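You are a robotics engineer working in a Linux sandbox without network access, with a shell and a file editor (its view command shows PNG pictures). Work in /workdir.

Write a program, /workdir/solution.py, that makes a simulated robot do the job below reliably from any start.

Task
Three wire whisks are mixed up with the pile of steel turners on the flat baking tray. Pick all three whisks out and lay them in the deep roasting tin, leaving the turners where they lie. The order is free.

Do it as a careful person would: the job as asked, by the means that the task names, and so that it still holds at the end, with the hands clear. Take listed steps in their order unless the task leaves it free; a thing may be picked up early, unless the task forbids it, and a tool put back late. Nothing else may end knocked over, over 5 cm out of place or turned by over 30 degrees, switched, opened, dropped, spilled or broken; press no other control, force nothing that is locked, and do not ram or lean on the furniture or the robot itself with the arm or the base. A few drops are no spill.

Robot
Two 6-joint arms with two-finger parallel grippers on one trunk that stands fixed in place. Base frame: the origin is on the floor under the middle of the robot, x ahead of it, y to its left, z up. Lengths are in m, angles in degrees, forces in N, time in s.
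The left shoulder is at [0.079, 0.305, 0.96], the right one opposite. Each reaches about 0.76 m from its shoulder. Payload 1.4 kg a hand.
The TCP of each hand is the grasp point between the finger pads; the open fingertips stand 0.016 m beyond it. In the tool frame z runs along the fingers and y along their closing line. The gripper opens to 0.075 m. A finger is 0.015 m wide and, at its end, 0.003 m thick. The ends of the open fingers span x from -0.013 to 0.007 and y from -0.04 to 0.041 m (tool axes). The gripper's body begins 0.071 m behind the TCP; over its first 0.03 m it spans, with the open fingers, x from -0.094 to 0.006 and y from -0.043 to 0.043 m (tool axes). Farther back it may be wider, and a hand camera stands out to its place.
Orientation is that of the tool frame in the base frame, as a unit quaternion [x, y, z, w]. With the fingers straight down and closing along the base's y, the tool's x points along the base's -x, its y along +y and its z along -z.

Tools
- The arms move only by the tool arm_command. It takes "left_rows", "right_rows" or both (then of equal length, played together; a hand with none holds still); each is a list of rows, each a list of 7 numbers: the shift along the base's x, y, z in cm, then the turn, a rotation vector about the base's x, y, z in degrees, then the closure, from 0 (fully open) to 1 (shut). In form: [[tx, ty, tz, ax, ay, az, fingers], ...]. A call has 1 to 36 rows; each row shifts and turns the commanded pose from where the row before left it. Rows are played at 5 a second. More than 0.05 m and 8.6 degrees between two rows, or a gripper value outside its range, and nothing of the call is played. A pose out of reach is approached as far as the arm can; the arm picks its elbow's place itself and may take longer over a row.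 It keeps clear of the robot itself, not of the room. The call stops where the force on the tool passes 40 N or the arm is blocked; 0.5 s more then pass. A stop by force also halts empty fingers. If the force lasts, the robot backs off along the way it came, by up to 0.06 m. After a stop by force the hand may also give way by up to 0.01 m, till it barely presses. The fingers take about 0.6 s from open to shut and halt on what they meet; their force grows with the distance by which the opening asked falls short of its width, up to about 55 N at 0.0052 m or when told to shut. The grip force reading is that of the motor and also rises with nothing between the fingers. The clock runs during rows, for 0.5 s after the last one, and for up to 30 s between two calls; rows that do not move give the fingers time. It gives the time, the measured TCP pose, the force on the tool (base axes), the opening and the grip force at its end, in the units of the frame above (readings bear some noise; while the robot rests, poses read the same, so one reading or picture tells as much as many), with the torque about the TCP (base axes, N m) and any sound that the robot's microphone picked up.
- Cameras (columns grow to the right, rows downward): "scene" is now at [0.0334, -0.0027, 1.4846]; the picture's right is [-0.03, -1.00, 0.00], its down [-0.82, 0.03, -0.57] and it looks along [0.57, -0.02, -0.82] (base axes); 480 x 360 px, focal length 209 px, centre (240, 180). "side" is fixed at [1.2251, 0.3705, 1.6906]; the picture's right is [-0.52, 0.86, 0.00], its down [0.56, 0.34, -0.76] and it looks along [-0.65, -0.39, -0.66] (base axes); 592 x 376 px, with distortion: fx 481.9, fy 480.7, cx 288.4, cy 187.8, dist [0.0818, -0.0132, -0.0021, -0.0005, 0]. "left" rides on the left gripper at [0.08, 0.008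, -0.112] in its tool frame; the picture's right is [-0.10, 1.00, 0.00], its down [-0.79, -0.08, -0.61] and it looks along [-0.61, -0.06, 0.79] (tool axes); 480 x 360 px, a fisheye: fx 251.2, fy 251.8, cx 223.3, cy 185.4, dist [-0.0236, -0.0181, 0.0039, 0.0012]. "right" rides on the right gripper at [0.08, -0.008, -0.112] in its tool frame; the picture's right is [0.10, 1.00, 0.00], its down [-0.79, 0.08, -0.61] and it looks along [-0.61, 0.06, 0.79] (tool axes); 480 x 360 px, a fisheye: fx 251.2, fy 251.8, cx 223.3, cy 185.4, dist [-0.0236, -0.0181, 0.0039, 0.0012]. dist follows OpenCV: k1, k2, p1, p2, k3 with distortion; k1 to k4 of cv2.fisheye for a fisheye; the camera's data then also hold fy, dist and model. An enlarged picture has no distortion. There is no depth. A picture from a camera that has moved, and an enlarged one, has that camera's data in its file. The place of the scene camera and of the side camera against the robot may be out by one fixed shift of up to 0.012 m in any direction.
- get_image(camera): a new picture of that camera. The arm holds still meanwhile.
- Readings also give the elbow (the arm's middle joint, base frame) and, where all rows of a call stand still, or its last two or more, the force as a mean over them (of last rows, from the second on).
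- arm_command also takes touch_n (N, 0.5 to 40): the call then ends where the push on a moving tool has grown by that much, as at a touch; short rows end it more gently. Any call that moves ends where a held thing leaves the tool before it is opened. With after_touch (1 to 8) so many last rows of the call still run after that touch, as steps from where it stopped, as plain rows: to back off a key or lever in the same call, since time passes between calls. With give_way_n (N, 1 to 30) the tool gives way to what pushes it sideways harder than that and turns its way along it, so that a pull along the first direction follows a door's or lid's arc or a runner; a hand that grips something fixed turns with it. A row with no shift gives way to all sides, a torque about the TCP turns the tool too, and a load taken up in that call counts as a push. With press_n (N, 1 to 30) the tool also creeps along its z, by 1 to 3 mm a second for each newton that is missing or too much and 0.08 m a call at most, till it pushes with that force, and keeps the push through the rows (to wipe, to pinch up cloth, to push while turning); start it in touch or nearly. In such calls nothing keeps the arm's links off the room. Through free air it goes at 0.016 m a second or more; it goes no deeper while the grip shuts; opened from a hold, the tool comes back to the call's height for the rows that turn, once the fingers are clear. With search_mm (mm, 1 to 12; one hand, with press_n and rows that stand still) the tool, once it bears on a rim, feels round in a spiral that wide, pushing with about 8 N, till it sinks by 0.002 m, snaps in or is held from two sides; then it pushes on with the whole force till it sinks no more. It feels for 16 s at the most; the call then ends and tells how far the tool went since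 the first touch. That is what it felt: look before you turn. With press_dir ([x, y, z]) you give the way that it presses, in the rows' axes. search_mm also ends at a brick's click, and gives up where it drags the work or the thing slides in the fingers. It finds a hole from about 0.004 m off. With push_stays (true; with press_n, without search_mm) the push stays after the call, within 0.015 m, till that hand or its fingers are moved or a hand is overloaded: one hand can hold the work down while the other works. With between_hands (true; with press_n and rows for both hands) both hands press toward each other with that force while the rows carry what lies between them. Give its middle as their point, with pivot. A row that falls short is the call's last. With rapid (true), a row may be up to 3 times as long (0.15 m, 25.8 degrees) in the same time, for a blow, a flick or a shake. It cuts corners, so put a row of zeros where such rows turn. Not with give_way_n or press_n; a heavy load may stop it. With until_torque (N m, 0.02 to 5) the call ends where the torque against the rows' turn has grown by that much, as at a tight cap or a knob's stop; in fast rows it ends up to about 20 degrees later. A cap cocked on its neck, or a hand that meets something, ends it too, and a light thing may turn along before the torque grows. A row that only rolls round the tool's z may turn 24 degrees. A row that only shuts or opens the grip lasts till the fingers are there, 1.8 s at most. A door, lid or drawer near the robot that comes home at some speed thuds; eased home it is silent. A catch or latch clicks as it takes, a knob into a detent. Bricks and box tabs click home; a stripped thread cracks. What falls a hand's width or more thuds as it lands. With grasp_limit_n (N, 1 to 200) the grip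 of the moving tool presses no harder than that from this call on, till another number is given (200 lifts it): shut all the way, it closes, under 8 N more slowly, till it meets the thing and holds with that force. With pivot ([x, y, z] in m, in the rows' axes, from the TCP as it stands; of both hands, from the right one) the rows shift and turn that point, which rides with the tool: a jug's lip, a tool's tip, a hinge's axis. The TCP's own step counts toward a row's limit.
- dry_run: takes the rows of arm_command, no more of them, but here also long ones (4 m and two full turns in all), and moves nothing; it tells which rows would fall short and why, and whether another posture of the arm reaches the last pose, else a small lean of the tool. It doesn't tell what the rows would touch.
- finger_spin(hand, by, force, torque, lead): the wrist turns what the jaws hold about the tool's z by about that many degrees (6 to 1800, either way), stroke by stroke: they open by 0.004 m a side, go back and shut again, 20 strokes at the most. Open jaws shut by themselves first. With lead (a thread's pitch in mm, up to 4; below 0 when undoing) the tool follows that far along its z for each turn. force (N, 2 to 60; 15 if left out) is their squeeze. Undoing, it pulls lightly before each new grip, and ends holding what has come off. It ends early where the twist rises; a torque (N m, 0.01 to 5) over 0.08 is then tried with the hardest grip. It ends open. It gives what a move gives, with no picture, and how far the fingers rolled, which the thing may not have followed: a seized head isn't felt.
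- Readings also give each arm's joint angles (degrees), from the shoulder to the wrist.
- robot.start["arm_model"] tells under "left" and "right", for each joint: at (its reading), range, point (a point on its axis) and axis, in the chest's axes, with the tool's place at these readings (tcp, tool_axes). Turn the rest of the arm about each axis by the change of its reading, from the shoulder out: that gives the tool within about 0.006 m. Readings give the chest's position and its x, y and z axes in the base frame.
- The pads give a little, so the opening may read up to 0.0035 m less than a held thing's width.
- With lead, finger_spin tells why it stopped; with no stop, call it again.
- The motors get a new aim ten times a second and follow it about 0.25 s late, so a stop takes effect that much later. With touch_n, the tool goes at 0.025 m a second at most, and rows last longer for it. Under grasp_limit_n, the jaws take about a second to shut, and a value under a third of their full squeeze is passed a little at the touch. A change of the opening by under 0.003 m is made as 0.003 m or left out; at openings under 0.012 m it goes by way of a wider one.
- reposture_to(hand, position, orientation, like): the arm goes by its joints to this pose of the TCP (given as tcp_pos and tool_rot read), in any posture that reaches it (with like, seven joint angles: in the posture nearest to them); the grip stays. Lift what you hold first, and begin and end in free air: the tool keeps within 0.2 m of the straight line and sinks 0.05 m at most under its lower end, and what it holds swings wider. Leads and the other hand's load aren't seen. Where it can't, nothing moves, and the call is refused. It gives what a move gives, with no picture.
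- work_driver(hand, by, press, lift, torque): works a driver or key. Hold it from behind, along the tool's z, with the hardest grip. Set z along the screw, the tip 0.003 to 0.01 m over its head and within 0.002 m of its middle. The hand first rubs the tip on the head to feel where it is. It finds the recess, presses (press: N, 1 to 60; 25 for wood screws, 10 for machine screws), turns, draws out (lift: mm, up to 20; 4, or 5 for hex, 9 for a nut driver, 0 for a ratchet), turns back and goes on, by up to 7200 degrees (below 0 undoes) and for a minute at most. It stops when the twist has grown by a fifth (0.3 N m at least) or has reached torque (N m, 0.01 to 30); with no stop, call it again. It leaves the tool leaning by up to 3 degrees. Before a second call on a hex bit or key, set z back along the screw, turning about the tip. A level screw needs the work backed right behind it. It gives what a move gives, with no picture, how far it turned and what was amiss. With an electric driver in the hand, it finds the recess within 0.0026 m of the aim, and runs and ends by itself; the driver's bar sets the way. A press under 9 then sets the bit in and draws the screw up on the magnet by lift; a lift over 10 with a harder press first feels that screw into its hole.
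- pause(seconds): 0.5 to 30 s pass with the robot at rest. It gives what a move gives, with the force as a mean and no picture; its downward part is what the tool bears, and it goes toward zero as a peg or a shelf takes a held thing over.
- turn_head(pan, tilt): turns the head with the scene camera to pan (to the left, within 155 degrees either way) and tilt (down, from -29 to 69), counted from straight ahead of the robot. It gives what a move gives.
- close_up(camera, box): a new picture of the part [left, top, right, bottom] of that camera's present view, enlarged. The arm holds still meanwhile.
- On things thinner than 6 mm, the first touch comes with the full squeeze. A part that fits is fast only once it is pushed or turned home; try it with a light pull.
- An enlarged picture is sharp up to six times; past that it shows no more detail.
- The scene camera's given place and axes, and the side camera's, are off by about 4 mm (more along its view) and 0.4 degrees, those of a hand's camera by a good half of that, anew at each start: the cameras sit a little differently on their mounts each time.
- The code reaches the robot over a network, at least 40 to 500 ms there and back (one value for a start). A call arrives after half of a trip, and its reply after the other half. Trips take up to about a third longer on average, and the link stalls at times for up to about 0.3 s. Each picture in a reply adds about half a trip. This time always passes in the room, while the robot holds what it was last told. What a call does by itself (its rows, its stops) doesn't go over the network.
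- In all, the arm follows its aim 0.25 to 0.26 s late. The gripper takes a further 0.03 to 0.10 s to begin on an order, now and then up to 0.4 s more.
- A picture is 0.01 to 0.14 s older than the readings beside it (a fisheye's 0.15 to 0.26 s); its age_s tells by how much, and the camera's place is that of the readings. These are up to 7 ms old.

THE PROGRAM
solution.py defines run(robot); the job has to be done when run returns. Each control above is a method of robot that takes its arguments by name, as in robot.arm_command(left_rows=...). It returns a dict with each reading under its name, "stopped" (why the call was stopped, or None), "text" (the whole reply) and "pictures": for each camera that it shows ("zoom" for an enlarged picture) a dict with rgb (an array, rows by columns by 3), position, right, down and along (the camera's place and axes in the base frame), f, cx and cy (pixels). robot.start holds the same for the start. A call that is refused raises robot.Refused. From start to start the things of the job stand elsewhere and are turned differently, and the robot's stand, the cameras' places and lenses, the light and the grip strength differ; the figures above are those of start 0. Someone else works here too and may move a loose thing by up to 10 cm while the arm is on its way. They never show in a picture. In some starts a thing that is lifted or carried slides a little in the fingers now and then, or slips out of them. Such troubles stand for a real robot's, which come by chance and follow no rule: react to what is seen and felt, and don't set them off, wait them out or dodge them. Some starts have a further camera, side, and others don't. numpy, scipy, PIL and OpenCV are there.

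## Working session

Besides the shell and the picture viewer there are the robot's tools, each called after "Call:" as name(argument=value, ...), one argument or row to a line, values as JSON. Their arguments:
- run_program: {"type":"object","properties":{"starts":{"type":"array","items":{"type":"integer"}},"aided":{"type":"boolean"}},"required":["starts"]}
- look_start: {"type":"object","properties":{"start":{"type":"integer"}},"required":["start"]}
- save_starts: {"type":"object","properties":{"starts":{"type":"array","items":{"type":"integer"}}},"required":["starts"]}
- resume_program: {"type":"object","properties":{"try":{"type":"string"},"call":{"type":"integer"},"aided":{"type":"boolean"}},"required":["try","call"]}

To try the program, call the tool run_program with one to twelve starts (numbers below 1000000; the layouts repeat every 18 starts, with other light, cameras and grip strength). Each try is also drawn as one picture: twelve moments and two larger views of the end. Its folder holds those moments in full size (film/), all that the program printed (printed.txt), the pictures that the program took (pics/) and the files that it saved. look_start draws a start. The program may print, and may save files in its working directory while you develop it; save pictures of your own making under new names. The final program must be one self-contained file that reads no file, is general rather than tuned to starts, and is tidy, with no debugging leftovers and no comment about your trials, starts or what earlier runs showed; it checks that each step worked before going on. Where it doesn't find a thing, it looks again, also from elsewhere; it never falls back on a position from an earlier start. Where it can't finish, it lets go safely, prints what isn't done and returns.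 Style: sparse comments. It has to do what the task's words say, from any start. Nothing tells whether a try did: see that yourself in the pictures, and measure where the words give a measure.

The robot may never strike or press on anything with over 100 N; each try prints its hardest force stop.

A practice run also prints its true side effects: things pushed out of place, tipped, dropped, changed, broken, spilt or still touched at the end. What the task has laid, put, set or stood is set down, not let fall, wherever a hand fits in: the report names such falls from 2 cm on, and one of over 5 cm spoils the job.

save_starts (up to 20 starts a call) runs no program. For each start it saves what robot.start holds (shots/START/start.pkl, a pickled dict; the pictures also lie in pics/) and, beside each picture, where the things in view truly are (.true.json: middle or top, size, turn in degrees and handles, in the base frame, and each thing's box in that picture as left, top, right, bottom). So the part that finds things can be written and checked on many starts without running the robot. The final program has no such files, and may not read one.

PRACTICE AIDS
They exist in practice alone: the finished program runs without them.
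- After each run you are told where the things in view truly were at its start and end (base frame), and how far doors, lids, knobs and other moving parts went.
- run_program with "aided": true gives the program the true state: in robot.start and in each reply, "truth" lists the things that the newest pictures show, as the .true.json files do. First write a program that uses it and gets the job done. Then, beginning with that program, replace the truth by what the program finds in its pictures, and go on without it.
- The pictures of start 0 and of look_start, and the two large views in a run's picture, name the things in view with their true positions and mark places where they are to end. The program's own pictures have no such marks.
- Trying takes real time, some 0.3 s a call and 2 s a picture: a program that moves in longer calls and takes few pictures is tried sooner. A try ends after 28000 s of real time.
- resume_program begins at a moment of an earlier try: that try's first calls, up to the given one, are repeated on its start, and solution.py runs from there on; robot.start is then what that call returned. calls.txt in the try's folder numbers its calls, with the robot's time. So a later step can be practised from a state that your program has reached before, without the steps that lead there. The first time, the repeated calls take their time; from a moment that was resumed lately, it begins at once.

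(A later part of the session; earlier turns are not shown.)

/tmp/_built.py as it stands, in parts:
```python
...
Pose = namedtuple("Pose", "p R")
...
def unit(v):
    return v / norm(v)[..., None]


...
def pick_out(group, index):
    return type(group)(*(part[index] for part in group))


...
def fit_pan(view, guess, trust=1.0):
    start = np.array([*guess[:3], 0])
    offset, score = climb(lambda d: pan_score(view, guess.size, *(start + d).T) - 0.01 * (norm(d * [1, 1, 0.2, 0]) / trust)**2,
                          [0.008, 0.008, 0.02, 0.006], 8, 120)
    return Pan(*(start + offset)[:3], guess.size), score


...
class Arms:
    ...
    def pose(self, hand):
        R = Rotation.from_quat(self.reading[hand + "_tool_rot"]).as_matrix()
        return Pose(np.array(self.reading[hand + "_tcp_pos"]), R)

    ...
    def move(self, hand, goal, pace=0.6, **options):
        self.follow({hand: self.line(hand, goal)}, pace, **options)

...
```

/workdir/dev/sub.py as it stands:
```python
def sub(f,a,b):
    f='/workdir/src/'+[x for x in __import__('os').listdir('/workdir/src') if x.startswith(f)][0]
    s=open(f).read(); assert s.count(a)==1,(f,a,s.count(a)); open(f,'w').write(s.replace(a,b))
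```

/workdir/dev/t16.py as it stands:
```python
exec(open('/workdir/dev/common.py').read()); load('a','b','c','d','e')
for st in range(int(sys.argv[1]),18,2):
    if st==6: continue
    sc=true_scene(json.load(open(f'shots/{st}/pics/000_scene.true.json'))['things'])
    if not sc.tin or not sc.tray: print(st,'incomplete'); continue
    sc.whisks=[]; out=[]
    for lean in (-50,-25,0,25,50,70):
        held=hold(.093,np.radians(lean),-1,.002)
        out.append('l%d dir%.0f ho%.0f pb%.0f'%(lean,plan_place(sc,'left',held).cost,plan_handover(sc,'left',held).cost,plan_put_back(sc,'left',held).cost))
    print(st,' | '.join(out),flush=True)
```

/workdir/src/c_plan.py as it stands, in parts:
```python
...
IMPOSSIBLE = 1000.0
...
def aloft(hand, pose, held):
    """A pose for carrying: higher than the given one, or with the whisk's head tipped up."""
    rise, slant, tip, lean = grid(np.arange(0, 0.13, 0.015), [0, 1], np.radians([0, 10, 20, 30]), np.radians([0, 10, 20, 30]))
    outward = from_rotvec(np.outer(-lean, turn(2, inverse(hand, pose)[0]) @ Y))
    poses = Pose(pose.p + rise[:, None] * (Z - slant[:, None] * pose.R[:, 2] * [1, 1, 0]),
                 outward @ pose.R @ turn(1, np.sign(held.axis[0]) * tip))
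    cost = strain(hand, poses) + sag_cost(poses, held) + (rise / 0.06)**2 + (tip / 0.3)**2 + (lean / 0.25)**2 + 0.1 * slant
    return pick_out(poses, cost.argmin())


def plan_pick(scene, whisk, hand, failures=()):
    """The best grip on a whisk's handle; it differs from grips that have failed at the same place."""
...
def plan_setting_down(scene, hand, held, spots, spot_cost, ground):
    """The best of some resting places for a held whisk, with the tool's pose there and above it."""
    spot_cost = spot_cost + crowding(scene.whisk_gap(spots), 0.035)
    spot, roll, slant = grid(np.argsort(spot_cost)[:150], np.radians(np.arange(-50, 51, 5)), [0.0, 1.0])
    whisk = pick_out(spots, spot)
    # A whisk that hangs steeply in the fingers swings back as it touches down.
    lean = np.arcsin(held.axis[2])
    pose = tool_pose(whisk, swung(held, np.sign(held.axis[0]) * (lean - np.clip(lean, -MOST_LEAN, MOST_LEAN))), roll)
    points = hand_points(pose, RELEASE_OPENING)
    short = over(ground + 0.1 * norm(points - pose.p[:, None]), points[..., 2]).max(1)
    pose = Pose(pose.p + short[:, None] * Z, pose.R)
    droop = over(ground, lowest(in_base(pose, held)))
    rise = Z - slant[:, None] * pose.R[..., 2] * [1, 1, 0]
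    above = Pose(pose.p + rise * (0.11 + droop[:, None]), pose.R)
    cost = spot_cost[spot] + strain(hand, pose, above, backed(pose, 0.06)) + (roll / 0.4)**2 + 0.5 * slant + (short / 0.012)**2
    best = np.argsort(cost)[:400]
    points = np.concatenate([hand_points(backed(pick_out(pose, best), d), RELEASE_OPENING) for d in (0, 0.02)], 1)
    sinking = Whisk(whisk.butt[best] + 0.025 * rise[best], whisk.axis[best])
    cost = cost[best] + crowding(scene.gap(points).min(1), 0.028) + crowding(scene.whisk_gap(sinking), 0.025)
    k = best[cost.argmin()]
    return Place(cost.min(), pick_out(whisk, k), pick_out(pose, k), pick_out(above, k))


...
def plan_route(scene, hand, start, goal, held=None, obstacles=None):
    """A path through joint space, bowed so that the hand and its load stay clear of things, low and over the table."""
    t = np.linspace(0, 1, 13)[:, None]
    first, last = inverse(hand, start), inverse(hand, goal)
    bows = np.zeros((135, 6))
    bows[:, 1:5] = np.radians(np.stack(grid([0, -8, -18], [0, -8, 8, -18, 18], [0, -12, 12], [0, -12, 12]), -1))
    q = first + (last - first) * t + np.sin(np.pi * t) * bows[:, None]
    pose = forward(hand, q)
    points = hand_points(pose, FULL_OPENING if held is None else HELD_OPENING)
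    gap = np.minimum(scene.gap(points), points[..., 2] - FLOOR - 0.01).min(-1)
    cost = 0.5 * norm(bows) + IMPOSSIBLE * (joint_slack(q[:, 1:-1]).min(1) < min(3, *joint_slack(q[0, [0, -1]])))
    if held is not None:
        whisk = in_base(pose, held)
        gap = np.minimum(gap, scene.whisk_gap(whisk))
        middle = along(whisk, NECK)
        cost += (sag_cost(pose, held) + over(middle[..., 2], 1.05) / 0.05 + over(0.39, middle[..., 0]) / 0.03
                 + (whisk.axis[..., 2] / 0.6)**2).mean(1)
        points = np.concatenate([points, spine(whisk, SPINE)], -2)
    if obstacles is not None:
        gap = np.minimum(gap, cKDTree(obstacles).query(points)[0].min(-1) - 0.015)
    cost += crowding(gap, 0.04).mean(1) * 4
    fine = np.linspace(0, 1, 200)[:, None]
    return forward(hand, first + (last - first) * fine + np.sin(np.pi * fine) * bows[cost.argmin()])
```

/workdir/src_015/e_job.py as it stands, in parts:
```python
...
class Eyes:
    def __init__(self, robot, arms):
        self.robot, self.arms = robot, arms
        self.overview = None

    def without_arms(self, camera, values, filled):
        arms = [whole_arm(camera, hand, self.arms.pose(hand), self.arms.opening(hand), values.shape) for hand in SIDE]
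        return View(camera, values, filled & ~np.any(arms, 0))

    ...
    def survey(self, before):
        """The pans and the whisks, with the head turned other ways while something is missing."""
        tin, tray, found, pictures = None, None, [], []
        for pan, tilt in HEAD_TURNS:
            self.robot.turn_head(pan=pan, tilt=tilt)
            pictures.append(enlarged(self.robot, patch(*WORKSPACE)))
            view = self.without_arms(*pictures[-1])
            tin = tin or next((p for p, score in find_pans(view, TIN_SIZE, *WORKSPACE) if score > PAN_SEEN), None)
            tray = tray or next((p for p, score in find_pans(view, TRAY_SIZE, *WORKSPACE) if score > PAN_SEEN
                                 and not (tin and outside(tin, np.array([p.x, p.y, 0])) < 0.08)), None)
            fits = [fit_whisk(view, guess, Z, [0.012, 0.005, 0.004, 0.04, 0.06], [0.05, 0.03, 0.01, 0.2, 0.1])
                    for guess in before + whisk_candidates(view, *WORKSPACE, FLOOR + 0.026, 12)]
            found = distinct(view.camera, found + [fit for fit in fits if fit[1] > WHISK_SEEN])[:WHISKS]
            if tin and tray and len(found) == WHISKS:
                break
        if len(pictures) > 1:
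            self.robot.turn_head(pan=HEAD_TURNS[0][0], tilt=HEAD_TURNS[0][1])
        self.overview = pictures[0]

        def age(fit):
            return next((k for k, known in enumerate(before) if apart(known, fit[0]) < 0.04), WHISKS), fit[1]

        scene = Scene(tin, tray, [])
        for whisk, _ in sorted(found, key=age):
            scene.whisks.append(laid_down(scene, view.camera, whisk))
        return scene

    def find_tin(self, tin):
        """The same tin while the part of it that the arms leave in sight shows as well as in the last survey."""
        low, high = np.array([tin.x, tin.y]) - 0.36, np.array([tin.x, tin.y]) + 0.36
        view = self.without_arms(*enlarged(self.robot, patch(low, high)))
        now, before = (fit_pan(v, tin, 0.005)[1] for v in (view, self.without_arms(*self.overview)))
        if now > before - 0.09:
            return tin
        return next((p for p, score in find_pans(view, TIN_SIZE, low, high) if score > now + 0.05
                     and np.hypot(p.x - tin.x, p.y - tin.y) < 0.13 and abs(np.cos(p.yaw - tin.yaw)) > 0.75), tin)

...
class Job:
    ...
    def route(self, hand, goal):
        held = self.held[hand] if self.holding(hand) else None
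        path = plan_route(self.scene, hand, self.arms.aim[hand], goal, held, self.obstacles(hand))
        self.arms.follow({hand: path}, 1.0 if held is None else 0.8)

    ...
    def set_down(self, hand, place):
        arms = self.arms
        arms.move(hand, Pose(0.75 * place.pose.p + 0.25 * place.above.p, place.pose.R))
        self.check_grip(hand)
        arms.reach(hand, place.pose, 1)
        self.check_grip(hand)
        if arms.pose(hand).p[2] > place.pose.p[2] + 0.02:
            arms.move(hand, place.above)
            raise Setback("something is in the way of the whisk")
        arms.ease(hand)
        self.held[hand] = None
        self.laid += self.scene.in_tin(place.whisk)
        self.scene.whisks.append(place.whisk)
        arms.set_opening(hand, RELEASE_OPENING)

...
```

```bash
cd /workdir; cat > /tmp/e.py <<'E'
exec(open('/workdir/dev/sub.py').read())
sub('c','''    return pick_out(poses, cost.argmin())


def plan_pick(''','''    return pick_out(poses, cost.argmin()) if cost.min() < IMPOSSIBLE else pose


def plan_pick(''')
sub('c','''pick_out(pose, k), pick_out(above, k))''','''pick_out(pose, k), aloft(hand, pick_out(above, k), held))''')
sub('e','''        path = plan_route(''','''        if held is not None:
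            self.arms.move(hand, aloft(hand, self.arms.aim[hand], held))
        path = plan_route(''')
sub('e','''        self.overview = pictures[0]
''','''        self.overview, self.surveyed_tin = pictures[0], tin
''')
sub('e','''        self.overview = None
''','''        self.overview = self.surveyed_tin = None
''')
sub('e','''        now, before = (fit_pan(v, tin, 0.005)[1] for v in (view, self.without_arms(*self.overview)))
        if now > before - 0.09:
''','''        now = fit_pan(view, tin, 0.005)[1]
        if now > fit_pan(self.without_arms(*self.overview), self.surveyed_tin, 0.005)[1] - 0.09:
''')
sub('e','''Pose(0.75 * place.pose.p + 0.25 * place.above.p, place.pose.R)''','''Pose(place.pose.p + 0.03 * unit(place.above.p - place.pose.p), place.pose.R)''')
E
python3 /tmp/e.py; dev/build.sh src/e_job.py dev/recorder.py dev/debug.py; (python3 dev/t16.py 0 > /tmp/o0 &  python3 dev/t16.py 1 > /tmp/o1; wait); cat /tmp/o0 /tmp/o1
```

```text
0 l-50 dir10 ho9 pb1 | l-25 dir10 ho1 pb0 | l0 dir6 ho0 pb0 | l25 dir4 ho1 pb2 | l50 dir5 ho1000 pb3 | l70 dir7 ho1000 pb4
2 l-50 dir7 ho6 pb1 | l-25 dir7 ho1 pb0 | l0 dir5 ho1 pb0 | l25 dir1 ho1 pb1 | l50 dir2 ho1001 pb3 | l70 dir2 ho1001 pb4
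4 l-50 dir1000 ho14 pb0 | l-25 dir1000 ho1 pb0 | l0 dir1000 ho0 pb0 | l25 dir12 ho1 pb1 | l50 dir11 ho1000 pb2 | l70 dir11 ho1000 pb3
8 l-50 dir1000 ho6 pb1 | l-25 dir1000 ho1 pb0 | l0 dir1000 ho0 pb0 | l25 dir10 ho1 pb1 | l50 dir3 ho1000 pb3 | l70 dir5 ho1000 pb4
10 l-50 dir0 ho7 pb1 | l-25 dir1 ho1 pb1 | l0 dir1 ho0 pb0 | l25 dir0 ho1 pb0 | l50 dir0 ho1000 pb1 | l70 dir2 ho1000 pb2
12 l-50 dir1000 ho7 pb2 | l-25 dir1000 ho1 pb2 | l0 dir1000 ho0 pb1 | l25 dir13 ho1 pb0 | l50 dir13 ho1000 pb1 | l70 dir13 ho1000 pb1
14 l-50 dir5 ho6 pb1 | l-25 dir5 ho1 pb0 | l0 dir2 ho0 pb0 | l25 dir1 ho1 pb2 | l50 dir1 ho1000 pb4 | l70 dir2 ho1000 pb5
16 l-50 dir12 ho7 pb3 | l-25 dir20 ho1 pb3 | l0 dir8 ho0 pb1 | l25 dir2 ho1 pb0 | l50 dir2 ho1000 pb1 | l70 dir2 ho1000 pb2
1 l-50 dir1000 ho6 pb2 | l-25 dir1000 ho1 pb2 | l0 dir1000 ho0 pb1 | l25 dir1000 ho1 pb0 | l50 dir1000 ho1000 pb1 | l70 dir1000 ho1000 pb2
3 l-50 dir10 ho6 pb1 | l-25 dir9 ho1 pb2 | l0 dir6 ho0 pb1 | l25 dir3 ho1 pb0 | l50 dir3 ho1000 pb1 | l70 dir5 ho1000 pb2
5 l-50 dir1000 ho7 pb1 | l-25 dir1000 ho1 pb0 | l0 dir13 ho0 pb0 | l25 dir1 ho1 pb2 | l50 dir1 ho1000 pb4 | l70 dir1 ho1000 pb5
7 l-50 dir1000 ho20 pb1 | l-25 dir1000 ho3 pb1 | l0 dir10 ho3 pb0 | l25 dir0 ho3 pb0 | l50 dir1 ho1003 pb1 | l70 dir1 ho1003 pb2
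9 l-50 dir1000 ho8 pb1 | l-25 dir1000 ho1 pb1 | l0 dir1000 ho1 pb0 | l25 dir1000 ho1 pb2 | l50 dir1000 ho1001 pb4 | l70 dir1000 ho1001 pb5
11 l-50 dir1000 ho6 pb1 | l-25 dir1000 ho2 pb1 | l0 dir1000 ho2 pb0 | l25 dir8 ho1 pb0 | l50 dir8 ho1001 pb1 | l70 dir8 ho1001 pb2
13 l-50 dir12 ho7 pb3 | l-25 dir20 ho1 pb3 | l0 dir9 ho0 pb1 | l25 dir2 ho1 pb0 | l50 dir2 ho1000 pb1 | l70 dir2 ho1000 pb2
15 l-50 dir1000 ho6 pb0 | l-25 dir1000 ho1 pb0 | l0 dir1000 ho1 pb0 | l25 dir11 ho1 pb1 | l50 dir9 ho1001 pb1 | l70 dir9 ho1001 pb2
17 l-50 dir7 ho6 pb0 | l-25 dir8 ho1 pb0 | l0 dir4 ho0 pb0 | l25 dir1 ho1 pb0 | l50 dir1 ho1000 pb1 | l70 dir2 ho1000 pb2
```

Call:
run_program(
  starts=[41,19,59,61,21,25,64,68,69,70,71,72],
  aided=true,
)

```text
start 41: the program ran to its end; ended at 493 s after 264 calls; force stops 0; side effects: whisk on the floor; whisk was dropped, not set down; picture: runs/016_start41/film.png
truly, at the start (base frame, m): whisk middle [0.591, 0.305, 0.895], turned -87.0 degrees; sheet top [0.553, -0.125, 0.864], turned 166.0 degrees; whisk middle [0.499, 0.297, 0.9], turned -90.0 degrees; whisk middle [0.394, 0.306, 0.896], turned -86.0 degrees; turner middle [0.505, 0.306, 0.87], turned -180.0 degrees; baking tray middle [0.515, 0.307, 0.87], turned 0.0 degrees; turner middle [0.505, 0.396, 0.87], turned 0.0 degrees; turner middle [0.505, 0.216, 0.87], turned 0.0 degrees; roasting tin middle [0.553, -0.125, 0.885], turned 166.0 degrees
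truly, at the end (base frame, m): whisk middle [0.303, 0.203, 0.024], turned -53.0 degrees; sheet top [0.561, -0.118, 0.864], turned 164.0 degrees; whisk middle [0.538, -0.101, 0.882], turned -17.0 degrees; whisk middle [0.574, -0.2, 0.882], turned -17.0 degrees
Setback: stopped in row 1 (left hand): the held thing left the tool; the commanded pose is now the measured one.
Setback: something is in the way of the whisk.
Setback: something is in the way of the whisk.
Setback: something is in the way of the whisk.
Setback: stopped in row 3 (right hand): the force on the tool changed by as much as was asked; the commanded pose now lies on the row's line, as far along as the tool got.
Not done: 1 of the whisks not seen in the tin.

start 19: the program ran to its end; ended at 264 s after 172 calls; force stops 0; side effects: none; picture: runs/016_start19/film.png
truly, at the start (base frame, m): whisk middle [0.641, 0.101, 0.895], turned -87.0 degrees; sheet top [0.542, -0.331, 0.864], turned -45.0 degrees; whisk middle [0.549, 0.093, 0.9], turned -90.0 degrees; whisk middle [0.444, 0.102, 0.896], turned -86.0 degrees; roasting tin middle [0.542, -0.331, 0.885], turned -45.0 degrees; turner middle [0.555, 0.192, 0.87], turned 0.0 degrees; turner middle [0.555, 0.102, 0.87], turned -180.0 degrees; baking tray middle [0.565, 0.103, 0.87], turned 0.0 degrees; turner middle [0.555, 0.012, 0.87], turned 0.0 degrees
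truly, at the end (base frame, m): whisk middle [0.597, -0.223, 0.878], turned -43.0 degrees; sheet top [0.542, -0.331, 0.864], turned -45.0 degrees; whisk middle [0.548, -0.327, 0.882], turned -52.0 degrees; whisk middle [0.452, -0.379, 0.888], turned 134.0 degrees
Done: all three whisks lie in the tin.

start 59: the program ran to its end; ended at 292 s after 189 calls; force stops 0; side effects: none; picture: runs/016_start59/film.png
truly, at the start (base frame, m): whisk middle [0.591, 0.305, 0.895], turned -87.0 degrees; sheet top [0.553, -0.125, 0.864], turned 166.0 degrees; whisk middle [0.499, 0.297, 0.9], turned -90.0 degrees; whisk middle [0.394, 0.306, 0.896], turned -86.0 degrees; turner middle [0.505, 0.306, 0.87], turned -180.0 degrees; baking tray middle [0.515, 0.307, 0.87], turned 0.0 degrees; turner middle [0.505, 0.396, 0.87], turned 0.0 degrees; turner middle [0.505, 0.216, 0.87], turned 0.0 degrees; roasting tin middle [0.553, -0.125, 0.885], turned 166.0 degrees
truly, at the end (base frame, m): whisk middle [0.539, -0.033, 0.882], turned -18.0 degrees; sheet top [0.553, -0.125, 0.864], turned 166.0 degrees; whisk middle [0.515, -0.213, 0.882], turned -17.0 degrees; whisk middle [0.583, -0.12, 0.882], turned -15.0 degrees
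Done: all three whisks lie in the tin.

start 61: the program ran to its end; ended at 394 s after 212 calls; force stops 0; side effects: none; picture: runs/016_start61/film.png
truly, at the start (base frame, m): whisk middle [0.591, 0.485, 0.895], turned -87.0 degrees; sheet top [0.676, 0.116, 0.864], turned 13.0 degrees; whisk middle [0.498, 0.475, 0.9], turned -90.0 degrees; whisk middle [0.393, 0.486, 0.896], turned -85.0 degrees; turner middle [0.505, 0.486, 0.87], turned -180.0 degrees; turner middle [0.505, 0.576, 0.87], turned 0.0 degrees; baking tray middle [0.515, 0.487, 0.87], turned 0.0 degrees; turner middle [0.505, 0.396, 0.87], turned 0.0 degrees
truly, at the end (base frame, m): whisk middle [0.673, 0.018, 0.882], turned 8.0 degrees; sheet top [0.676, 0.116, 0.864], turned 13.0 degrees; whisk middle [0.632, 0.2, 0.888], turned 2.0 degrees; whisk middle [0.639, 0.123, 0.882], turned 10.0 degrees
Setback: stopped in row 8 (left hand): the held thing left the tool; the commanded pose is now the measured one.
Done: all three whisks lie in the tin.

start 21: the program ran to its end; ended at 303 s after 163 calls; force stops 0; side effects: none; picture: runs/016_start21/film.png
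truly, at the start (base frame, m): whisk middle [0.64, 0.098, 0.895], turned -87.0 degrees; sheet top [0.539, -0.267, 0.864], turned -168.0 degrees; whisk middle [0.55, 0.09, 0.9], turned -90.0 degrees; whisk middle [0.444, 0.099, 0.896], turned -86.0 degrees; roasting tin middle [0.539, -0.267, 0.885], turned -168.0 degrees; turner middle [0.555, 0.189, 0.87], turned 0.0 degrees; turner middle [0.555, 0.099, 0.87], turned -180.0 degrees; baking tray middle [0.565, 0.1, 0.87], turned 0.0 degrees; turner middle [0.555, 0.009, 0.87], turned 0.0 degrees
truly, at the end (base frame, m): whisk middle [0.574, -0.251, 0.878], turned 14.0 degrees; sheet top [0.539, -0.267, 0.864], turned -168.0 degrees; whisk middle [0.503, -0.18, 0.888], turned 8.0 degrees; whisk middle [0.54, -0.363, 0.882], turned 3.0 degrees
Done: all three whisks lie in the tin.

start 25: the program ran to its end; ended at 392 s after 211 calls; force stops 0; side effects: none; picture: runs/016_start25/film.png
truly, at the start (base frame, m): whisk middle [0.591, 0.485, 0.895], turned -87.0 degrees; sheet top [0.676, 0.116, 0.864], turned 13.0 degrees; whisk middle [0.498, 0.474, 0.9], turned -90.0 degrees; whisk middle [0.393, 0.486, 0.896], turned -85.0 degrees; turner middle [0.505, 0.486, 0.87], turned -180.0 degrees; turner middle [0.505, 0.576, 0.87], turned 0.0 degrees; baking tray middle [0.515, 0.487, 0.87], turned 0.0 degrees; turner middle [0.505, 0.396, 0.87], turned 0.0 degrees
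truly, at the end (base frame, m): whisk middle [0.667, 0.011, 0.882], turned 8.0 degrees; sheet top [0.676, 0.116, 0.864], turned 13.0 degrees; whisk middle [0.644, 0.1, 0.882], turned 6.0 degrees; whisk middle [0.642, 0.165, 0.892], turned 19.0 degrees
Setback: stopped in row 7 (left hand): the held thing left the tool; the commanded pose is now the measured one.
Setback: there is no way to bring the whisk to the tin.
Done: all three whisks lie in the tin.

start 64: the program ran to its end; ended at 241 s after 129 calls; force stops 0; side effects: none; picture: runs/016_start64/film.png
truly, at the start (base frame, m): whisk middle [0.59, 0.457, 0.895], turned -87.0 degrees; sheet top [0.545, 0.02, 0.864], turned 82.0 degrees; whisk middle [0.499, 0.45, 0.9], turned -90.0 degrees; whisk middle [0.394, 0.458, 0.896], turned -86.0 degrees; turner middle [0.505, 0.368, 0.87], turned 0.0 degrees; turner middle [0.505, 0.458, 0.87], turned -180.0 degrees; baking tray middle [0.515, 0.459, 0.87], turned 0.0 degrees; roasting tin middle [0.545, 0.02, 0.885], turned 82.0 degrees; turner middle [0.505, 0.548, 0.87], turned 0.0 degrees
truly, at the end (base frame, m): whisk middle [0.465, 0.069, 0.892], turned -97.0 degrees; sheet top [0.545, 0.02, 0.864], turned 82.0 degrees; whisk middle [0.647, 0.015, 0.888], turned 68.0 degrees; whisk middle [0.563, 0.063, 0.892], turned 83.0 degrees
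Done: all three whisks lie in the tin.

start 68: the program ran to its end; ended at 255 s after 161 calls; force stops 0; side effects: none; picture: runs/016_start68/film.png
truly, at the start (base frame, m): whisk middle [0.591, 0.307, 0.895], turned -87.0 degrees; sheet top [0.545, -0.151, 0.864], turned -101.0 degrees; whisk middle [0.499, 0.299, 0.9], turned -90.0 degrees; whisk middle [0.394, 0.308, 0.896], turned -85.0 degrees; roasting tin middle [0.545, -0.151, 0.885], turned -101.0 degrees; turner middle [0.505, 0.308, 0.87], turned -180.0 degrees; baking tray middle [0.515, 0.309, 0.87], turned 0.0 degrees; turner middle [0.505, 0.398, 0.87], turned 0.0 degrees; turner middle [0.505, 0.218, 0.87], turned 0.0 degrees
truly, at the end (base frame, m): whisk middle [0.628, -0.213, 0.878], turned 74.0 degrees; sheet top [0.545, -0.151, 0.864], turned -101.0 degrees; whisk middle [0.543, -0.177, 0.882], turned 76.0 degrees; whisk middle [0.482, -0.094, 0.892], turned -100.0 degrees
Done: all three whisks lie in the tin.

start 69: the program ran to its end; ended at 329 s after 185 calls; force stops 0; side effects: none; picture: runs/016_start69/film.png
truly, at the start (base frame, m): whisk middle [0.641, 0.17, 0.895], turned -87.0 degrees; sheet top [0.557, -0.267, 0.864], turned -74.0 degrees; whisk middle [0.548, 0.163, 0.9], turned -90.0 degrees; whisk middle [0.444, 0.171, 0.896], turned -85.0 degrees; roasting tin middle [0.557, -0.267, 0.885], turned -74.0 degrees; turner middle [0.555, 0.171, 0.87], turned -180.0 degrees; turner middle [0.555, 0.261, 0.87], turned 0.0 degrees; baking tray middle [0.565, 0.172, 0.87], turned 0.0 degrees; turner middle [0.555, 0.081, 0.87], turned 0.0 degrees
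truly, at the end (base frame, m): whisk middle [0.523, -0.242, 0.882], turned -74.0 degrees; sheet top [0.557, -0.267, 0.864], turned -74.0 degrees; whisk middle [0.576, -0.22, 0.878], turned -64.0 degrees; whisk middle [0.498, -0.324, 0.882], turned -78.0 degrees
Done: all three whisks lie in the tin.

start 70: the program ran to its end; ended at 328 s after 180 calls; force stops 0; side effects: none; picture: runs/016_start70/film.png
truly, at the start (base frame, m): whisk middle [0.591, 0.107, 0.895], turned -87.0 degrees; sheet top [0.559, -0.219, 0.864], turned 1.0 degrees; whisk middle [0.499, 0.099, 0.9], turned -90.0 degrees; whisk middle [0.394, 0.108, 0.896], turned -86.0 degrees; roasting tin middle [0.559, -0.219, 0.885], turned 1.0 degrees; turner middle [0.505, 0.198, 0.87], turned 0.0 degrees; turner middle [0.505, 0.108, 0.87], turned -180.0 degrees; baking tray middle [0.515, 0.109, 0.87], turned 0.0 degrees; turner middle [0.505, 0.018, 0.87], turned 0.0 degrees
truly, at the end (base frame, m): whisk middle [0.604, -0.323, 0.882], turned -7.0 degrees; sheet top [0.559, -0.219, 0.864], turned 1.0 degrees; whisk middle [0.582, -0.147, 0.888], turned -12.0 degrees; whisk middle [0.553, -0.216, 0.882], turned -4.0 degrees
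Done: all three whisks lie in the tin.

start 71: the program ran to its end; ended at 336 s after 165 calls; force stops 0; side effects: none; picture: runs/016_start71/film.png
truly, at the start (base frame, m): whisk middle [0.591, 0.158, 0.895], turned -87.0 degrees; sheet top [0.5, -0.233, 0.864], turned 2.0 degrees; whisk middle [0.499, 0.15, 0.9], turned -90.0 degrees; whisk middle [0.394, 0.159, 0.896], turned -85.0 degrees; roasting tin middle [0.5, -0.233, 0.885], turned 2.0 degrees; turner middle [0.505, 0.249, 0.87], turned 0.0 degrees; turner middle [0.505, 0.159, 0.87], turned -180.0 degrees; baking tray middle [0.515, 0.16, 0.87], turned 0.0 degrees; turner middle [0.505, 0.069, 0.87], turned 0.0 degrees
truly, at the end (base frame, m): whisk middle [0.548, -0.223, 0.878], turned 5.0 degrees; sheet top [0.5, -0.233, 0.864], turned 2.0 degrees; whisk middle [0.552, -0.325, 0.882], turned -3.0 degrees; whisk middle [0.477, -0.154, 0.892], turned 1.0 degrees
Done: all three whisks lie in the tin.

start 72: the program ran to its end; ended at 281 s after 175 calls; force stops 0; side effects: none; picture: runs/016_start72/film.png
truly, at the start (base frame, m): whisk middle [0.591, 0.277, 0.895], turned -87.0 degrees; sheet top [0.632, -0.172, 0.864], turned -148.0 degrees; whisk middle [0.499, 0.269, 0.9], turned -90.0 degrees; whisk middle [0.394, 0.278, 0.896], turned -86.0 degrees; turner middle [0.505, 0.278, 0.87], turned -180.0 degrees; turner middle [0.505, 0.368, 0.87], turned 0.0 degrees; baking tray middle [0.515, 0.279, 0.87], turned 0.0 degrees; turner middle [0.505, 0.188, 0.87], turned 0.0 degrees; roasting tin middle [0.632, -0.172, 0.885], turned -148.0 degrees
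truly, at the end (base frame, m): whisk middle [0.619, -0.217, 0.882], turned 24.0 degrees; sheet top [0.632, -0.172, 0.864], turned -148.0 degrees; whisk middle [0.666, -0.266, 0.882], turned 25.0 degrees; whisk middle [0.574, -0.112, 0.882], turned 26.0 degrees
Done: all three whisks lie in the tin.
```

```bash
cd /workdir; cut -c1-330 runs/016_start41/events.txt
```

```text
t6 c12 survey tin [ 0.56  -0.125  2.893] tray [0.525 0.311 0.003] (0.591 0.302 0.895 y-86 t5) (0.399 0.301 0.895 y-85 t5) (0.501 0.283 0.895 y-91 t4) [2.32, 2.17, 1.9, 1.44, 1.28] TRUE (0.591 0.305 0.895 y-87 t7) (0.496 0.283 0.900 y-90 t2) (0.394 0.306 0.896 y-86 t3)
t6 c12 choose ('left', 0.0, '(0.399 0.301 0.895 y-85 t5)', 's0.093', 'ax', [-1.0, 0.0, 0.0], 'roll5')
t27 c15 lying left (0.390 0.303 0.895 y-91 t5) d8 [2.0, 1.6, 1.49, 1.22] TRUE (0.394 0.306 0.896 y-86 t3)
t32 c18 centre (0.393 0.303 0.895 y-91 t5) d3 [2.14]
t34 c19 reach left [2. 0. 1.] lag [1. 0. 5.] F [2.6, 1.2, 1.1]
t36 c20 grip left 0 0.0198 F [-0.6, 0.5, 1.4]
t38 c23 swing left -2 [1.59, 0.61, 0.36] believed (0.392 0.303 0.987 y-91 t5) fit (0.391 0.297 0.991 y-88 t7) TRUE (0.392 0.306 0.986 y-86 t2)
t51 c25 routed left w 0.0198 believed (0.526 0.004 1.048 y1 t-1)
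t51 c27 swing left 2 [1.84, 0.95, 0.72, 0.45] believed (0.526 0.004 1.048 y1 t-1) fit (0.528 0.003 1.048 y1 t-6) TRUE (0.525 0.010 1.047 y-2 t73)
t62 c30 offered (0.521 -0.004 1.042 y-5 t-4) exp (0.526 0.004 1.048 y1 t-1) s0.098 [1.33] TRUE (0.524 0.009 1.046 y-2 t73)
t65 c31 reach right [-2.  1.  3.] lag [-0. -2.  6.] F [2.4, -0.7, 3.9]
t65 c33 offered (0.514 -0.005 1.044 y-3 t-4) exp (0.521 -0.004 1.042 y-5 t-4) s0.105 [1.43] TRUE (0.524 0.009 1.046 y-2 t73)
t68 c34 reach right [-1. -1. -2.] lag [-2. -3.  4.] F [-4.1, -3.0, -1.3]
t69 c35 reach right [-0. -0. -3.] lag [-2. -3.  1.] F [1.5, -0.6, 0.7]
t71 c36 grip right 0 0.0224 F [-2.6, -1.1, 0.5]
t72 c37 grip left 0.042 0.0414 F [-5.5, 1.0, -0.5]
t82 c40 handed over cost0.3 taken s0.039 [-0.94  0.    0.34] roll50
t87 c42 routed right w 0.0224 believed (0.539 -0.215 1.075 y-15 t21)
t87 c45 swing right 0 [0.78, 0.71, 0.67, 0.55] believed (0.539 -0.215 1.075 y-15 t21) fit (0.569 -0.208 1.007 y-17 t-25) TRUE (0.552 -0.206 1.073 y-16 t115)
t87 c52 tin same
t98 c54 reach right [3. 1. 3.] lag [-7.  0.  0.] F [-0.9, 0.6, 0.9]
t99 c55 grip right 0.042 0.0422 F [0.7, 1.2, 1.3]
t99 c55 set down right cost0.2 (0.554 -0.216 0.888 y-14 t5)
t108 c68 survey tin [ 0.559 -0.125  2.895] tray [0.525 0.31  0.008] (0.591 0.303 0.895 y-86 t5) (0.502 0.282 0.895 y-91 t5) (0.574 -0.211 0.887 y-12 t5) [2.36, 2.33, 1.91, 1.42, 1.29] TRUE (0.591 0.305 0.895 y-87 t7) (0.496 0.283 0.900 y-90 t2) (0.568 -0.207 0.882 y-16 t120)
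t108 c68 choose ('left', 0.2, '(0.502 0.282 0.895 y-91 t5)', 's0.093', 'ax', [-1.0, 0.0, 0.0], 'roll10')
t128 c71 lying left (0.491 0.283 0.895 y-97 t5) d8 [1.97, 1.89, 1.49, 0.89] TRUE (0.496 0.283 0.900 y-90 t2)
t133 c74 centre (0.496 0.282 0.895 y-96 t5) d4 [2.05]
t136 c75 reach left [-1.  0. -1.] lag [-0.  0.  5.] F [-0.1, 0.5, 0.8]
t137 c76 grip left 0 0.0194 F [0.1, 0.6, 1.2]
t140 c79 swing left -2 [1.56, 0.94, 0.49, 0.19] believed (0.494 0.283 0.987 y-96 t5) fit (0.488 0.276 0.998 y-94 t7) TRUE (0.494 0.284 0.991 y-90 t1)
t153 c81 routed left w 0.0194 believed (0.524 0.004 1.043 y1 t-1)
t153 c83 swing left 4 [1.77, 0.66, 0.51, 0.34] believed (0.524 0.004 1.043 y1 t-1) fit (0.530 0.008 1.042 y-1 t-8) TRUE (0.525 0.013 1.043 y-5 t78)
t164 c86 offered (0.515 0.001 1.037 y-6 t-8) exp (0.524 0.004 1.043 y1 t-1) s0.102 [1.27] TRUE (0.526 0.013 1.043 y-5 t78)
t167 c87 reach right [-3.  0.  2.] lag [-2. -3.  3.] F [1.9, -0.5, 2.4]
t167 c89 offered (0.519 0.002 1.036 y-4 t-9) exp (0.515 0.001 1.037 y-6 t-8) s0.098 [1.4] TRUE (0.526 0.013 1.043 y-5 t78)
t170 c90 reach right [-2. -0. -3.] lag [-4. -3. -0.] F [-4.1, -2.4, -2.6]
t171 c91 reach right [1. 1. 1.] lag [-3. -2.  1.] F [-3.3, -2.0, -2.5]
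t173 c92 grip right 0 0.022 F [-4.3, -2.2, 0.1]
t174 c93 grip left 0.042 0.0422 F [3.6, -0.3, 0.4]
t184 c96 handed over cost0.3 taken s0.039 [-0.94  0.    0.34] roll50
t190 c98 routed right w 0.022 believed (0.514 -0.117 1.066 y-16 t20)
t190 c101 swing right 0 [0.86, 0.86, 0.59, 0.54] believed (0.514 -0.117 1.066 y-16 t20) fit (0.355 -0.075 1.024 y177 t48) TRUE (0.522 -0.107 1.063 y-17 t118)
t190 c108 tin same
t200 c110 reach right [1. 2. 1.] lag [-6.  1.  1.] F [-3.1, -2.3, 0.0]
t202 c111 grip right 0.042 0.0422 F [0.6, 0.6, 0.6]
t202 c111 set down right cost0.2 (0.524 -0.116 0.888 y-14 t5)
t212 c124 survey tin [ 0.559 -0.123  2.903] tray [0.525 0.31  0.012] (0.591 0.303 0.895 y-86 t5) (0.574 -0.212 0.887 y-13 t5) (0.535 -0.112 0.887 y-11 t5) [2.37, 2.37, 1.91, 1.51, 1.19] TRUE (0.591 0.305 0.895 y-87 t7) (0.529 -0.108 0.882 y-15 t120) (0.568 -0.207 0.882 y-16 t120)
t212 c124 choose ('left', 0.5, '(0.591 0.303 0.895 y-86 t5)', 's0.093', 'ax', [-1.0, 0.0, 0.0], 'roll15')
t231 c127 lying left (0.583 0.303 0.895 y-93 t5) d9 [1.91, 1.48, 1.24, 1.18] TRUE (0.591 0.305 0.895 y-87 t7)
t235 c130 centre (0.588 0.303 0.895 y-92 t5) d4 [1.95]
t238 c131 reach left [ 2. -2.  1.] lag [1. 1. 8.] F [2.3, 0.7, 2.4]
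t240 c132 grip left 0 0.0175 F [-0.6, -0.2, 0.9]
t242 c135 swing left 0 [0.9, 0.82, 0.59, 0.5] believed (0.562 0.310 0.979 y-92 t5) fit (0.564 0.286 1.013 y-94 t18) TRUE (0.575 0.330 0.900 y-82 t5)
t247 c136 route RAISED stopped in row 1 (left hand): the held thing left the tool; the commanded pose is now the measured one []
t247 c136 FAILED transfer stopped in row 1 (left hand): the held thing left the tool; the commanded pose is now the measured one
t249 c137 grip left 0.042 0.0422 F [-4.0, -0.2, -3.0]
t259 c140 recovered
t259 c150 survey tin [ 0.559 -0.124  2.894] tray [0.525 0.31  0.012] (0.574 -0.211 0.887 y-12 t5) (0.536 -0.112 0.887 y-12 t5) (0.579 0.333 0.894 y-86 t5) [2.38, 2.36, 2.17, 1.5, 1.29] TRUE (0.575 0.330 0.900 y-82 t5) (0.529 -0.108 0.882 y-15 t120) (0.568 -0.207 0.882 y-16 t120)
t259 c150 choose ('left', 0.3, '(0.579 0.333 0.894 y-86 t5)', 's0.093', 'ax', [-1.0, 0.0, 0.0], 'roll15')
t282 c153 lying left (0.570 0.331 0.895 y-89 t6) d8 [1.82, 1.55, 1.19, 0.84] TRUE (0.575 0.330 0.900 y-82 t5)
t287 c156 centre (0.574 0.331 0.895 y-90 t6) d6 [1.79]
t291 c158 reach left [ 1.  0. 10.] lag [ 1.  2. 21.] F [-3.6, -0.4, 5.3]
t292 c159 grip left 0 0.0186 F [-5.2, -0.8, 6.0]
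t295 c162 swing left 1 [1.85, 0.72, 0.72, 0.42] believed (0.560 0.335 0.994 y-90 t6) fit (0.558 0.327 0.994 y-87 t5) TRUE (0.566 0.332 0.988 y-84 t16)
t309 c164 routed left w 0.0171 believed (0.527 0.004 1.048 y1 t-1)
t309 c166 swing left 7 [1.87, 0.86, 0.51, 0.49] believed (0.527 0.004 1.048 y1 t-1) fit (0.534 -0.003 1.043 y-4 t-8) TRUE (0.529 0.003 1.040 y-7 t100)
t321 c169 offered (0.512 -0.014 1.040 y-9 t-8) exp (0.527 0.004 1.048 y1 t-1) s0.105 [1.39] TRUE (0.529 0.003 1.039 y-8 t100)
t325 c170 reach right [1. 1. 2.] lag [ 0. -3.  1.] F [3.6, 0.8, 3.5]
t325 c172 offered (0.511 -0.012 1.040 y-7 t-9) exp (0.512 -0.014 1.040 y-9 t-8) s0.106 [1.27] TRUE (0.529 0.003 1.039 y-8 t100)
t329 c173 reach right [-1. -1. -5.] lag [-1. -4. -4.] F [-6.0, -3.0, -3.6]
t330 c174 reach right [1. 1. 1.] lag [ 0. -3. -2.] F [-3.9, -2.4, -2.2]
t332 c175 grip right 0 0.0201 F [0.7, -0.6, 0.8]
t333 c176 grip left 0.042 0.0422 F [-1.3, 0.1, -0.5]
t343 c179 handed over cost0.8 taken s0.039 [-0.94  0.    0.34] roll50
t348 c181 routed right w 0.0201 believed (0.535 -0.036 1.065 y-11 t19)
t348 c184 swing right 69 [1.47, 0.65, 0.6] believed (0.535 -0.036 1.065 y-11 t19) fit (0.513 -0.003 0.936 y-0 t-50) TRUE (0.555 -0.028 1.052 y-10 t139)
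t357 c186 routed right w 0.0201 believed (0.350 -0.069 1.071 y24 t-50)
t357 c190 swing right -59 [1.65, 0.77, 0.68, 0.36] believed (0.350 -0.069 1.071 y24 t-50) fit (0.421 -0.110 1.159 y-8 t2) TRUE (0.405 -0.103 1.165 y-11 t126)
t367 c192 routed right w 0.0201 believed (0.535 -0.039 1.065 y-11 t19)
t367 c195 swing right 67 [1.66, 1.34, 1.01] believed (0.535 -0.039 1.065 y-11 t19) fit (0.518 -0.027 0.957 y-4 t-48) TRUE (0.548 -0.034 1.072 y-11 t135)
t384 c198 routed right w 0.0201 believed (0.535 0.018 1.088 y5 t-42)
t384 c201 swing right 0 [1.34, 1.26, 1.26, 0.69] believed (0.535 0.018 1.088 y5 t-42) fit (0.543 0.024 1.088 y2 t-38) TRUE (0.417 0.070 1.055 y130 t129)
t384 c208 tin same
t399 c210 reach right [ 5. 13. 40.] lag [13. 21. 58.] F [-3.2, -1.6, 14.7]
t403 c211 set_down RAISED something is in the way of the whisk []
t403 c211 FAILED transfer None
t408 c213 routed right w 0.0201 believed (0.535 0.022 1.089 y5 t-42)
t414 c215 reach right [10. 12. 43.] lag [11. 12. 52.] F [-3.5, -2.2, 13.2]
t419 c216 set_down RAISED something is in the way of the whisk []
t419 c216 FAILED put_away None
t424 c218 routed right w 0.0201 believed (0.535 0.022 1.085 y5 t-43)
t430 c220 reach right [11. 11. 41.] lag [15. 14. 59.] F [-3.3, -2.7, 14.9]
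t434 c221 set_down RAISED something is in the way of the whisk []
t434 c221 FAILED put_away None
t436 c222 FAILED lower_in_place stopped in row 3 (right hand): the force on the tool changed by as much as was asked; the commanded pose now lies on the row's line, as far along as the tool got
t437 c223 grip right 0.042 0.0422 F [2.3, 3.0, 2.4]
t450 c227 recovered
t450 c264 survey tin [ 0.567 -0.115  2.868] tray [ 0.522  0.318 -0.017] (0.578 -0.202 0.887 y-15 t5) (0.543 -0.102 0.887 y-14 t5) [2.48, 2.47, 1.49, 1.39, 1.39] TRUE (0.303 0.203 0.024 y-53 t60) (0.538 -0.101 0.882 y-17 t120) (0.574 -0.200 0.882 y-17 t120)
t450 c264 choose None
```

View /workdir/runs/016_start41/film.png

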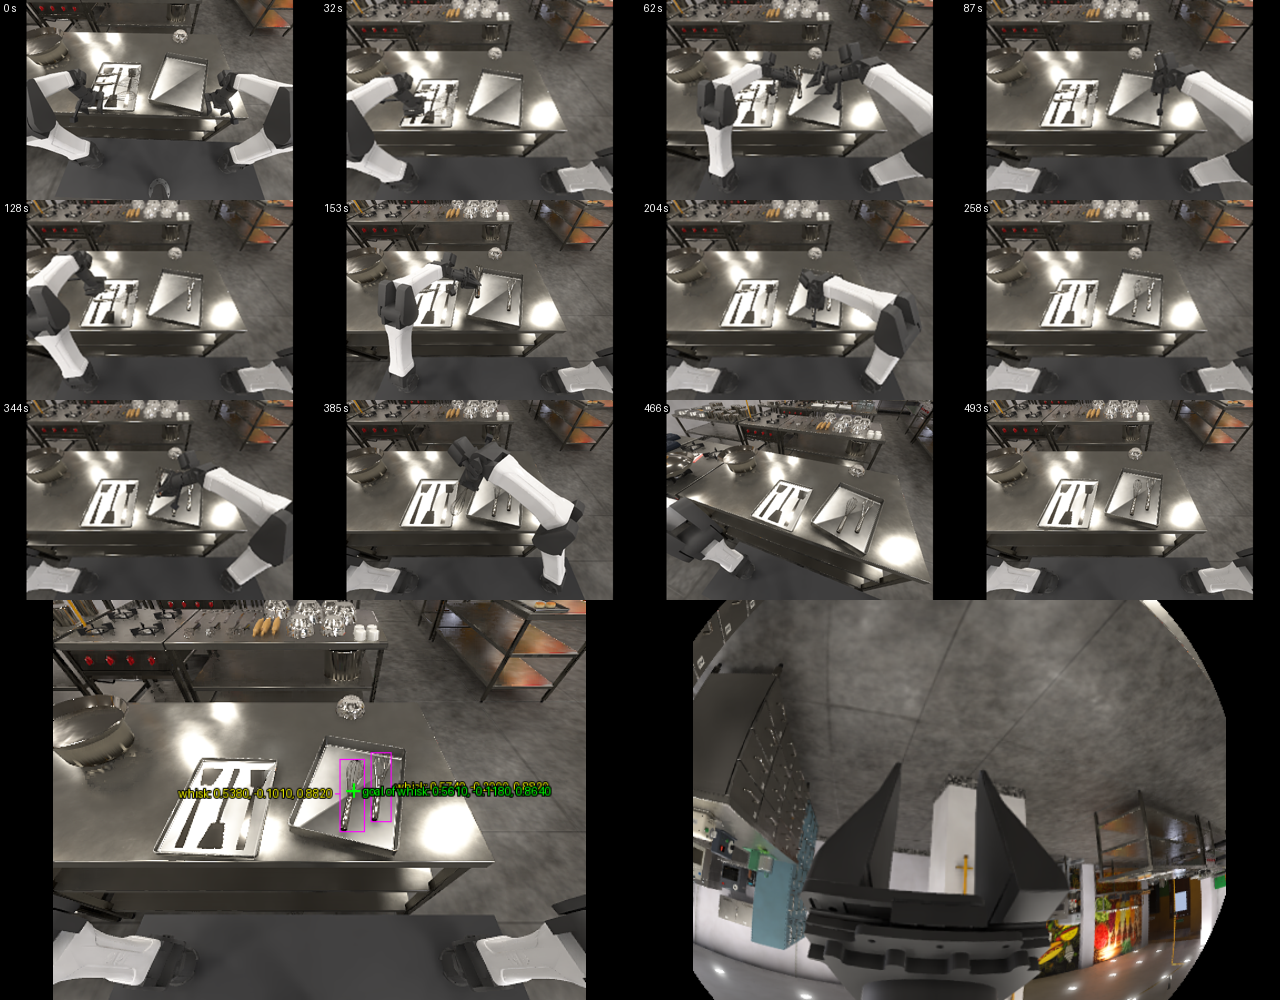

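```bash
cd /workdir; cat dev/t18.py; python3 dev/t18.py 016_start41:184 016_start41:190 016_start41:195 016_start41:201 016_start41:45 016_start41:101; python3 dev/t17.py 016
```

```text
exec(open('/workdir/dev/common.py').read()); load('a','b','c')
ims=[]; Ls={}
for a in sys.argv[1:]:
    d,n=a.split(':'); L=Ls[d]=Ls.get(d) or load_run('runs/'+d)
    g=[g for g in head_looks(L) if g[0]['n']<=int(n)][-1]
    v=head_view(g); im=show(v.values); m=v.usable==0; im[m,2]=255-(255-im[m,2])//3*2
    F=g[-1]['fits']
    if g[0]['tag']=='find_swing' and F:
        draw_whisk(im,v.camera,F[6][0],(0,0,255))
    if F:
        for f,s in distinct(v.camera,[(r,s) for _,r,s in F])[:1 if g[0]['tag']=='find_swing' else 4]: draw_whisk(im,v.camera,f,(0,255,0)); print(a,'%.2f'%s,cue_str(v,f))
    if g[0]['tag']=='find_tin':
        T=true_scene(L['start_truth']).tin; c=np.array(T[:2]); P=find_pans(v,TIN_SIZE,c-.36,c+.36); print([(np.round(p[:3],2).tolist(),round(s,2)) for p,s in P],fit_pan(v,T,.01)[1]); draw_pan(im,v.camera,P[0][0],(0,255,0))
    cv2.putText(im,a,(5,20),0,.6,(0,255,255),1); ims.append(im)
tile(ims,min(3,len(ims)),sc=min(1,1900/3/max(i.shape[1] for i in ims)) if len(ims)>2 else 1)
016_start41:184 1.47 59 40 15 50 15 45 15 40 10 29 20
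016_start41:190 1.65 72 46 19 72 45 60  8 14 10 29 50
016_start41:195 1.66 59 40 15 50 15 45 15 40 10 29 20
016_start41:201 1.34 59 40 15 50 15 45 15 40 10 29 20
016_start41:45 0.78 59 40 12 45 13 42 15 20 10 29 20
016_start41:101 0.86 58 40 14 50 15 45 15 40  7 30 20
best 0.74 swing   74 | near-zero 0.52 | true~   1 016_start69 c102 right s0.039
best 0.78 swing   46 | near-zero 0.54 | true~   3 016_start41 c43 right s0.039
best 0.85 swing   19 | near-zero 0.74 | true~   8 016_start64 c104 left s0.093
best 0.86 swing -112 | near-zero 0.54 | true~   3 016_start41 c99 right s0.039
best 0.87 swing   41 | near-zero 0.66 | true~   3 016_start69 c45 right s0.039
best 0.90 swing  -14 | near-zero 0.87 | true~ nan 016_start41 c134 left s0.093
best 0.93 swing   81 | near-zero 0.56 | true~  -2 016_start19 c146 right s0.039
best 0.95 swing   45 | near-zero 0.57 | true~   4 016_start69 c159 right s0.039
best 1.02 swing   40 | near-zero 0.80 | true~   2 016_start21 c26 left s0.093
best 1.04 swing   36 | near-zero 0.00 | true~  27 016_start59 c103 right s0.039
best 1.07 swing   65 | near-zero 0.52 | true~   4 016_start59 c162 right s0.039
best 1.10 swing   71 | near-zero 0.62 | true~   6 016_start59 c45 right s0.039
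best 1.14 swing   74 | near-zero 0.00 | true~  -3 016_start19 c25 right s0.094
best 1.16 swing   80 | near-zero 0.91 | true~  -1 016_start70 c99 right s0.039
best 1.22 swing   67 | near-zero 0.62 | true~  -1 016_start19 c88 right s0.039
best 1.34 swing    5 | near-zero 1.34 | true~ -68 016_start41 c199 right s0.038
best 1.47 swing   69 | near-zero 0.55 | true~   9 016_start41 c182 right s0.039
best 1.65 swing  -59 | near-zero 0.34 | true~ -60 016_start41 c187 right s0.038
best 1.66 swing   67 | near-zero 1.01 | true~  -1 016_start41 c193 right s0.038
best 1.70 swing   36 | near-zero 0.75 | true~  42 016_start21 c80 right s0.039
best 1.91 swing   11 | near-zero 1.91 | true~  27 016_start25 c81 left s0.092
106 [1.01996869 1.33553141 1.48380682 1.58155785 1.74152189 1.83451114]
```

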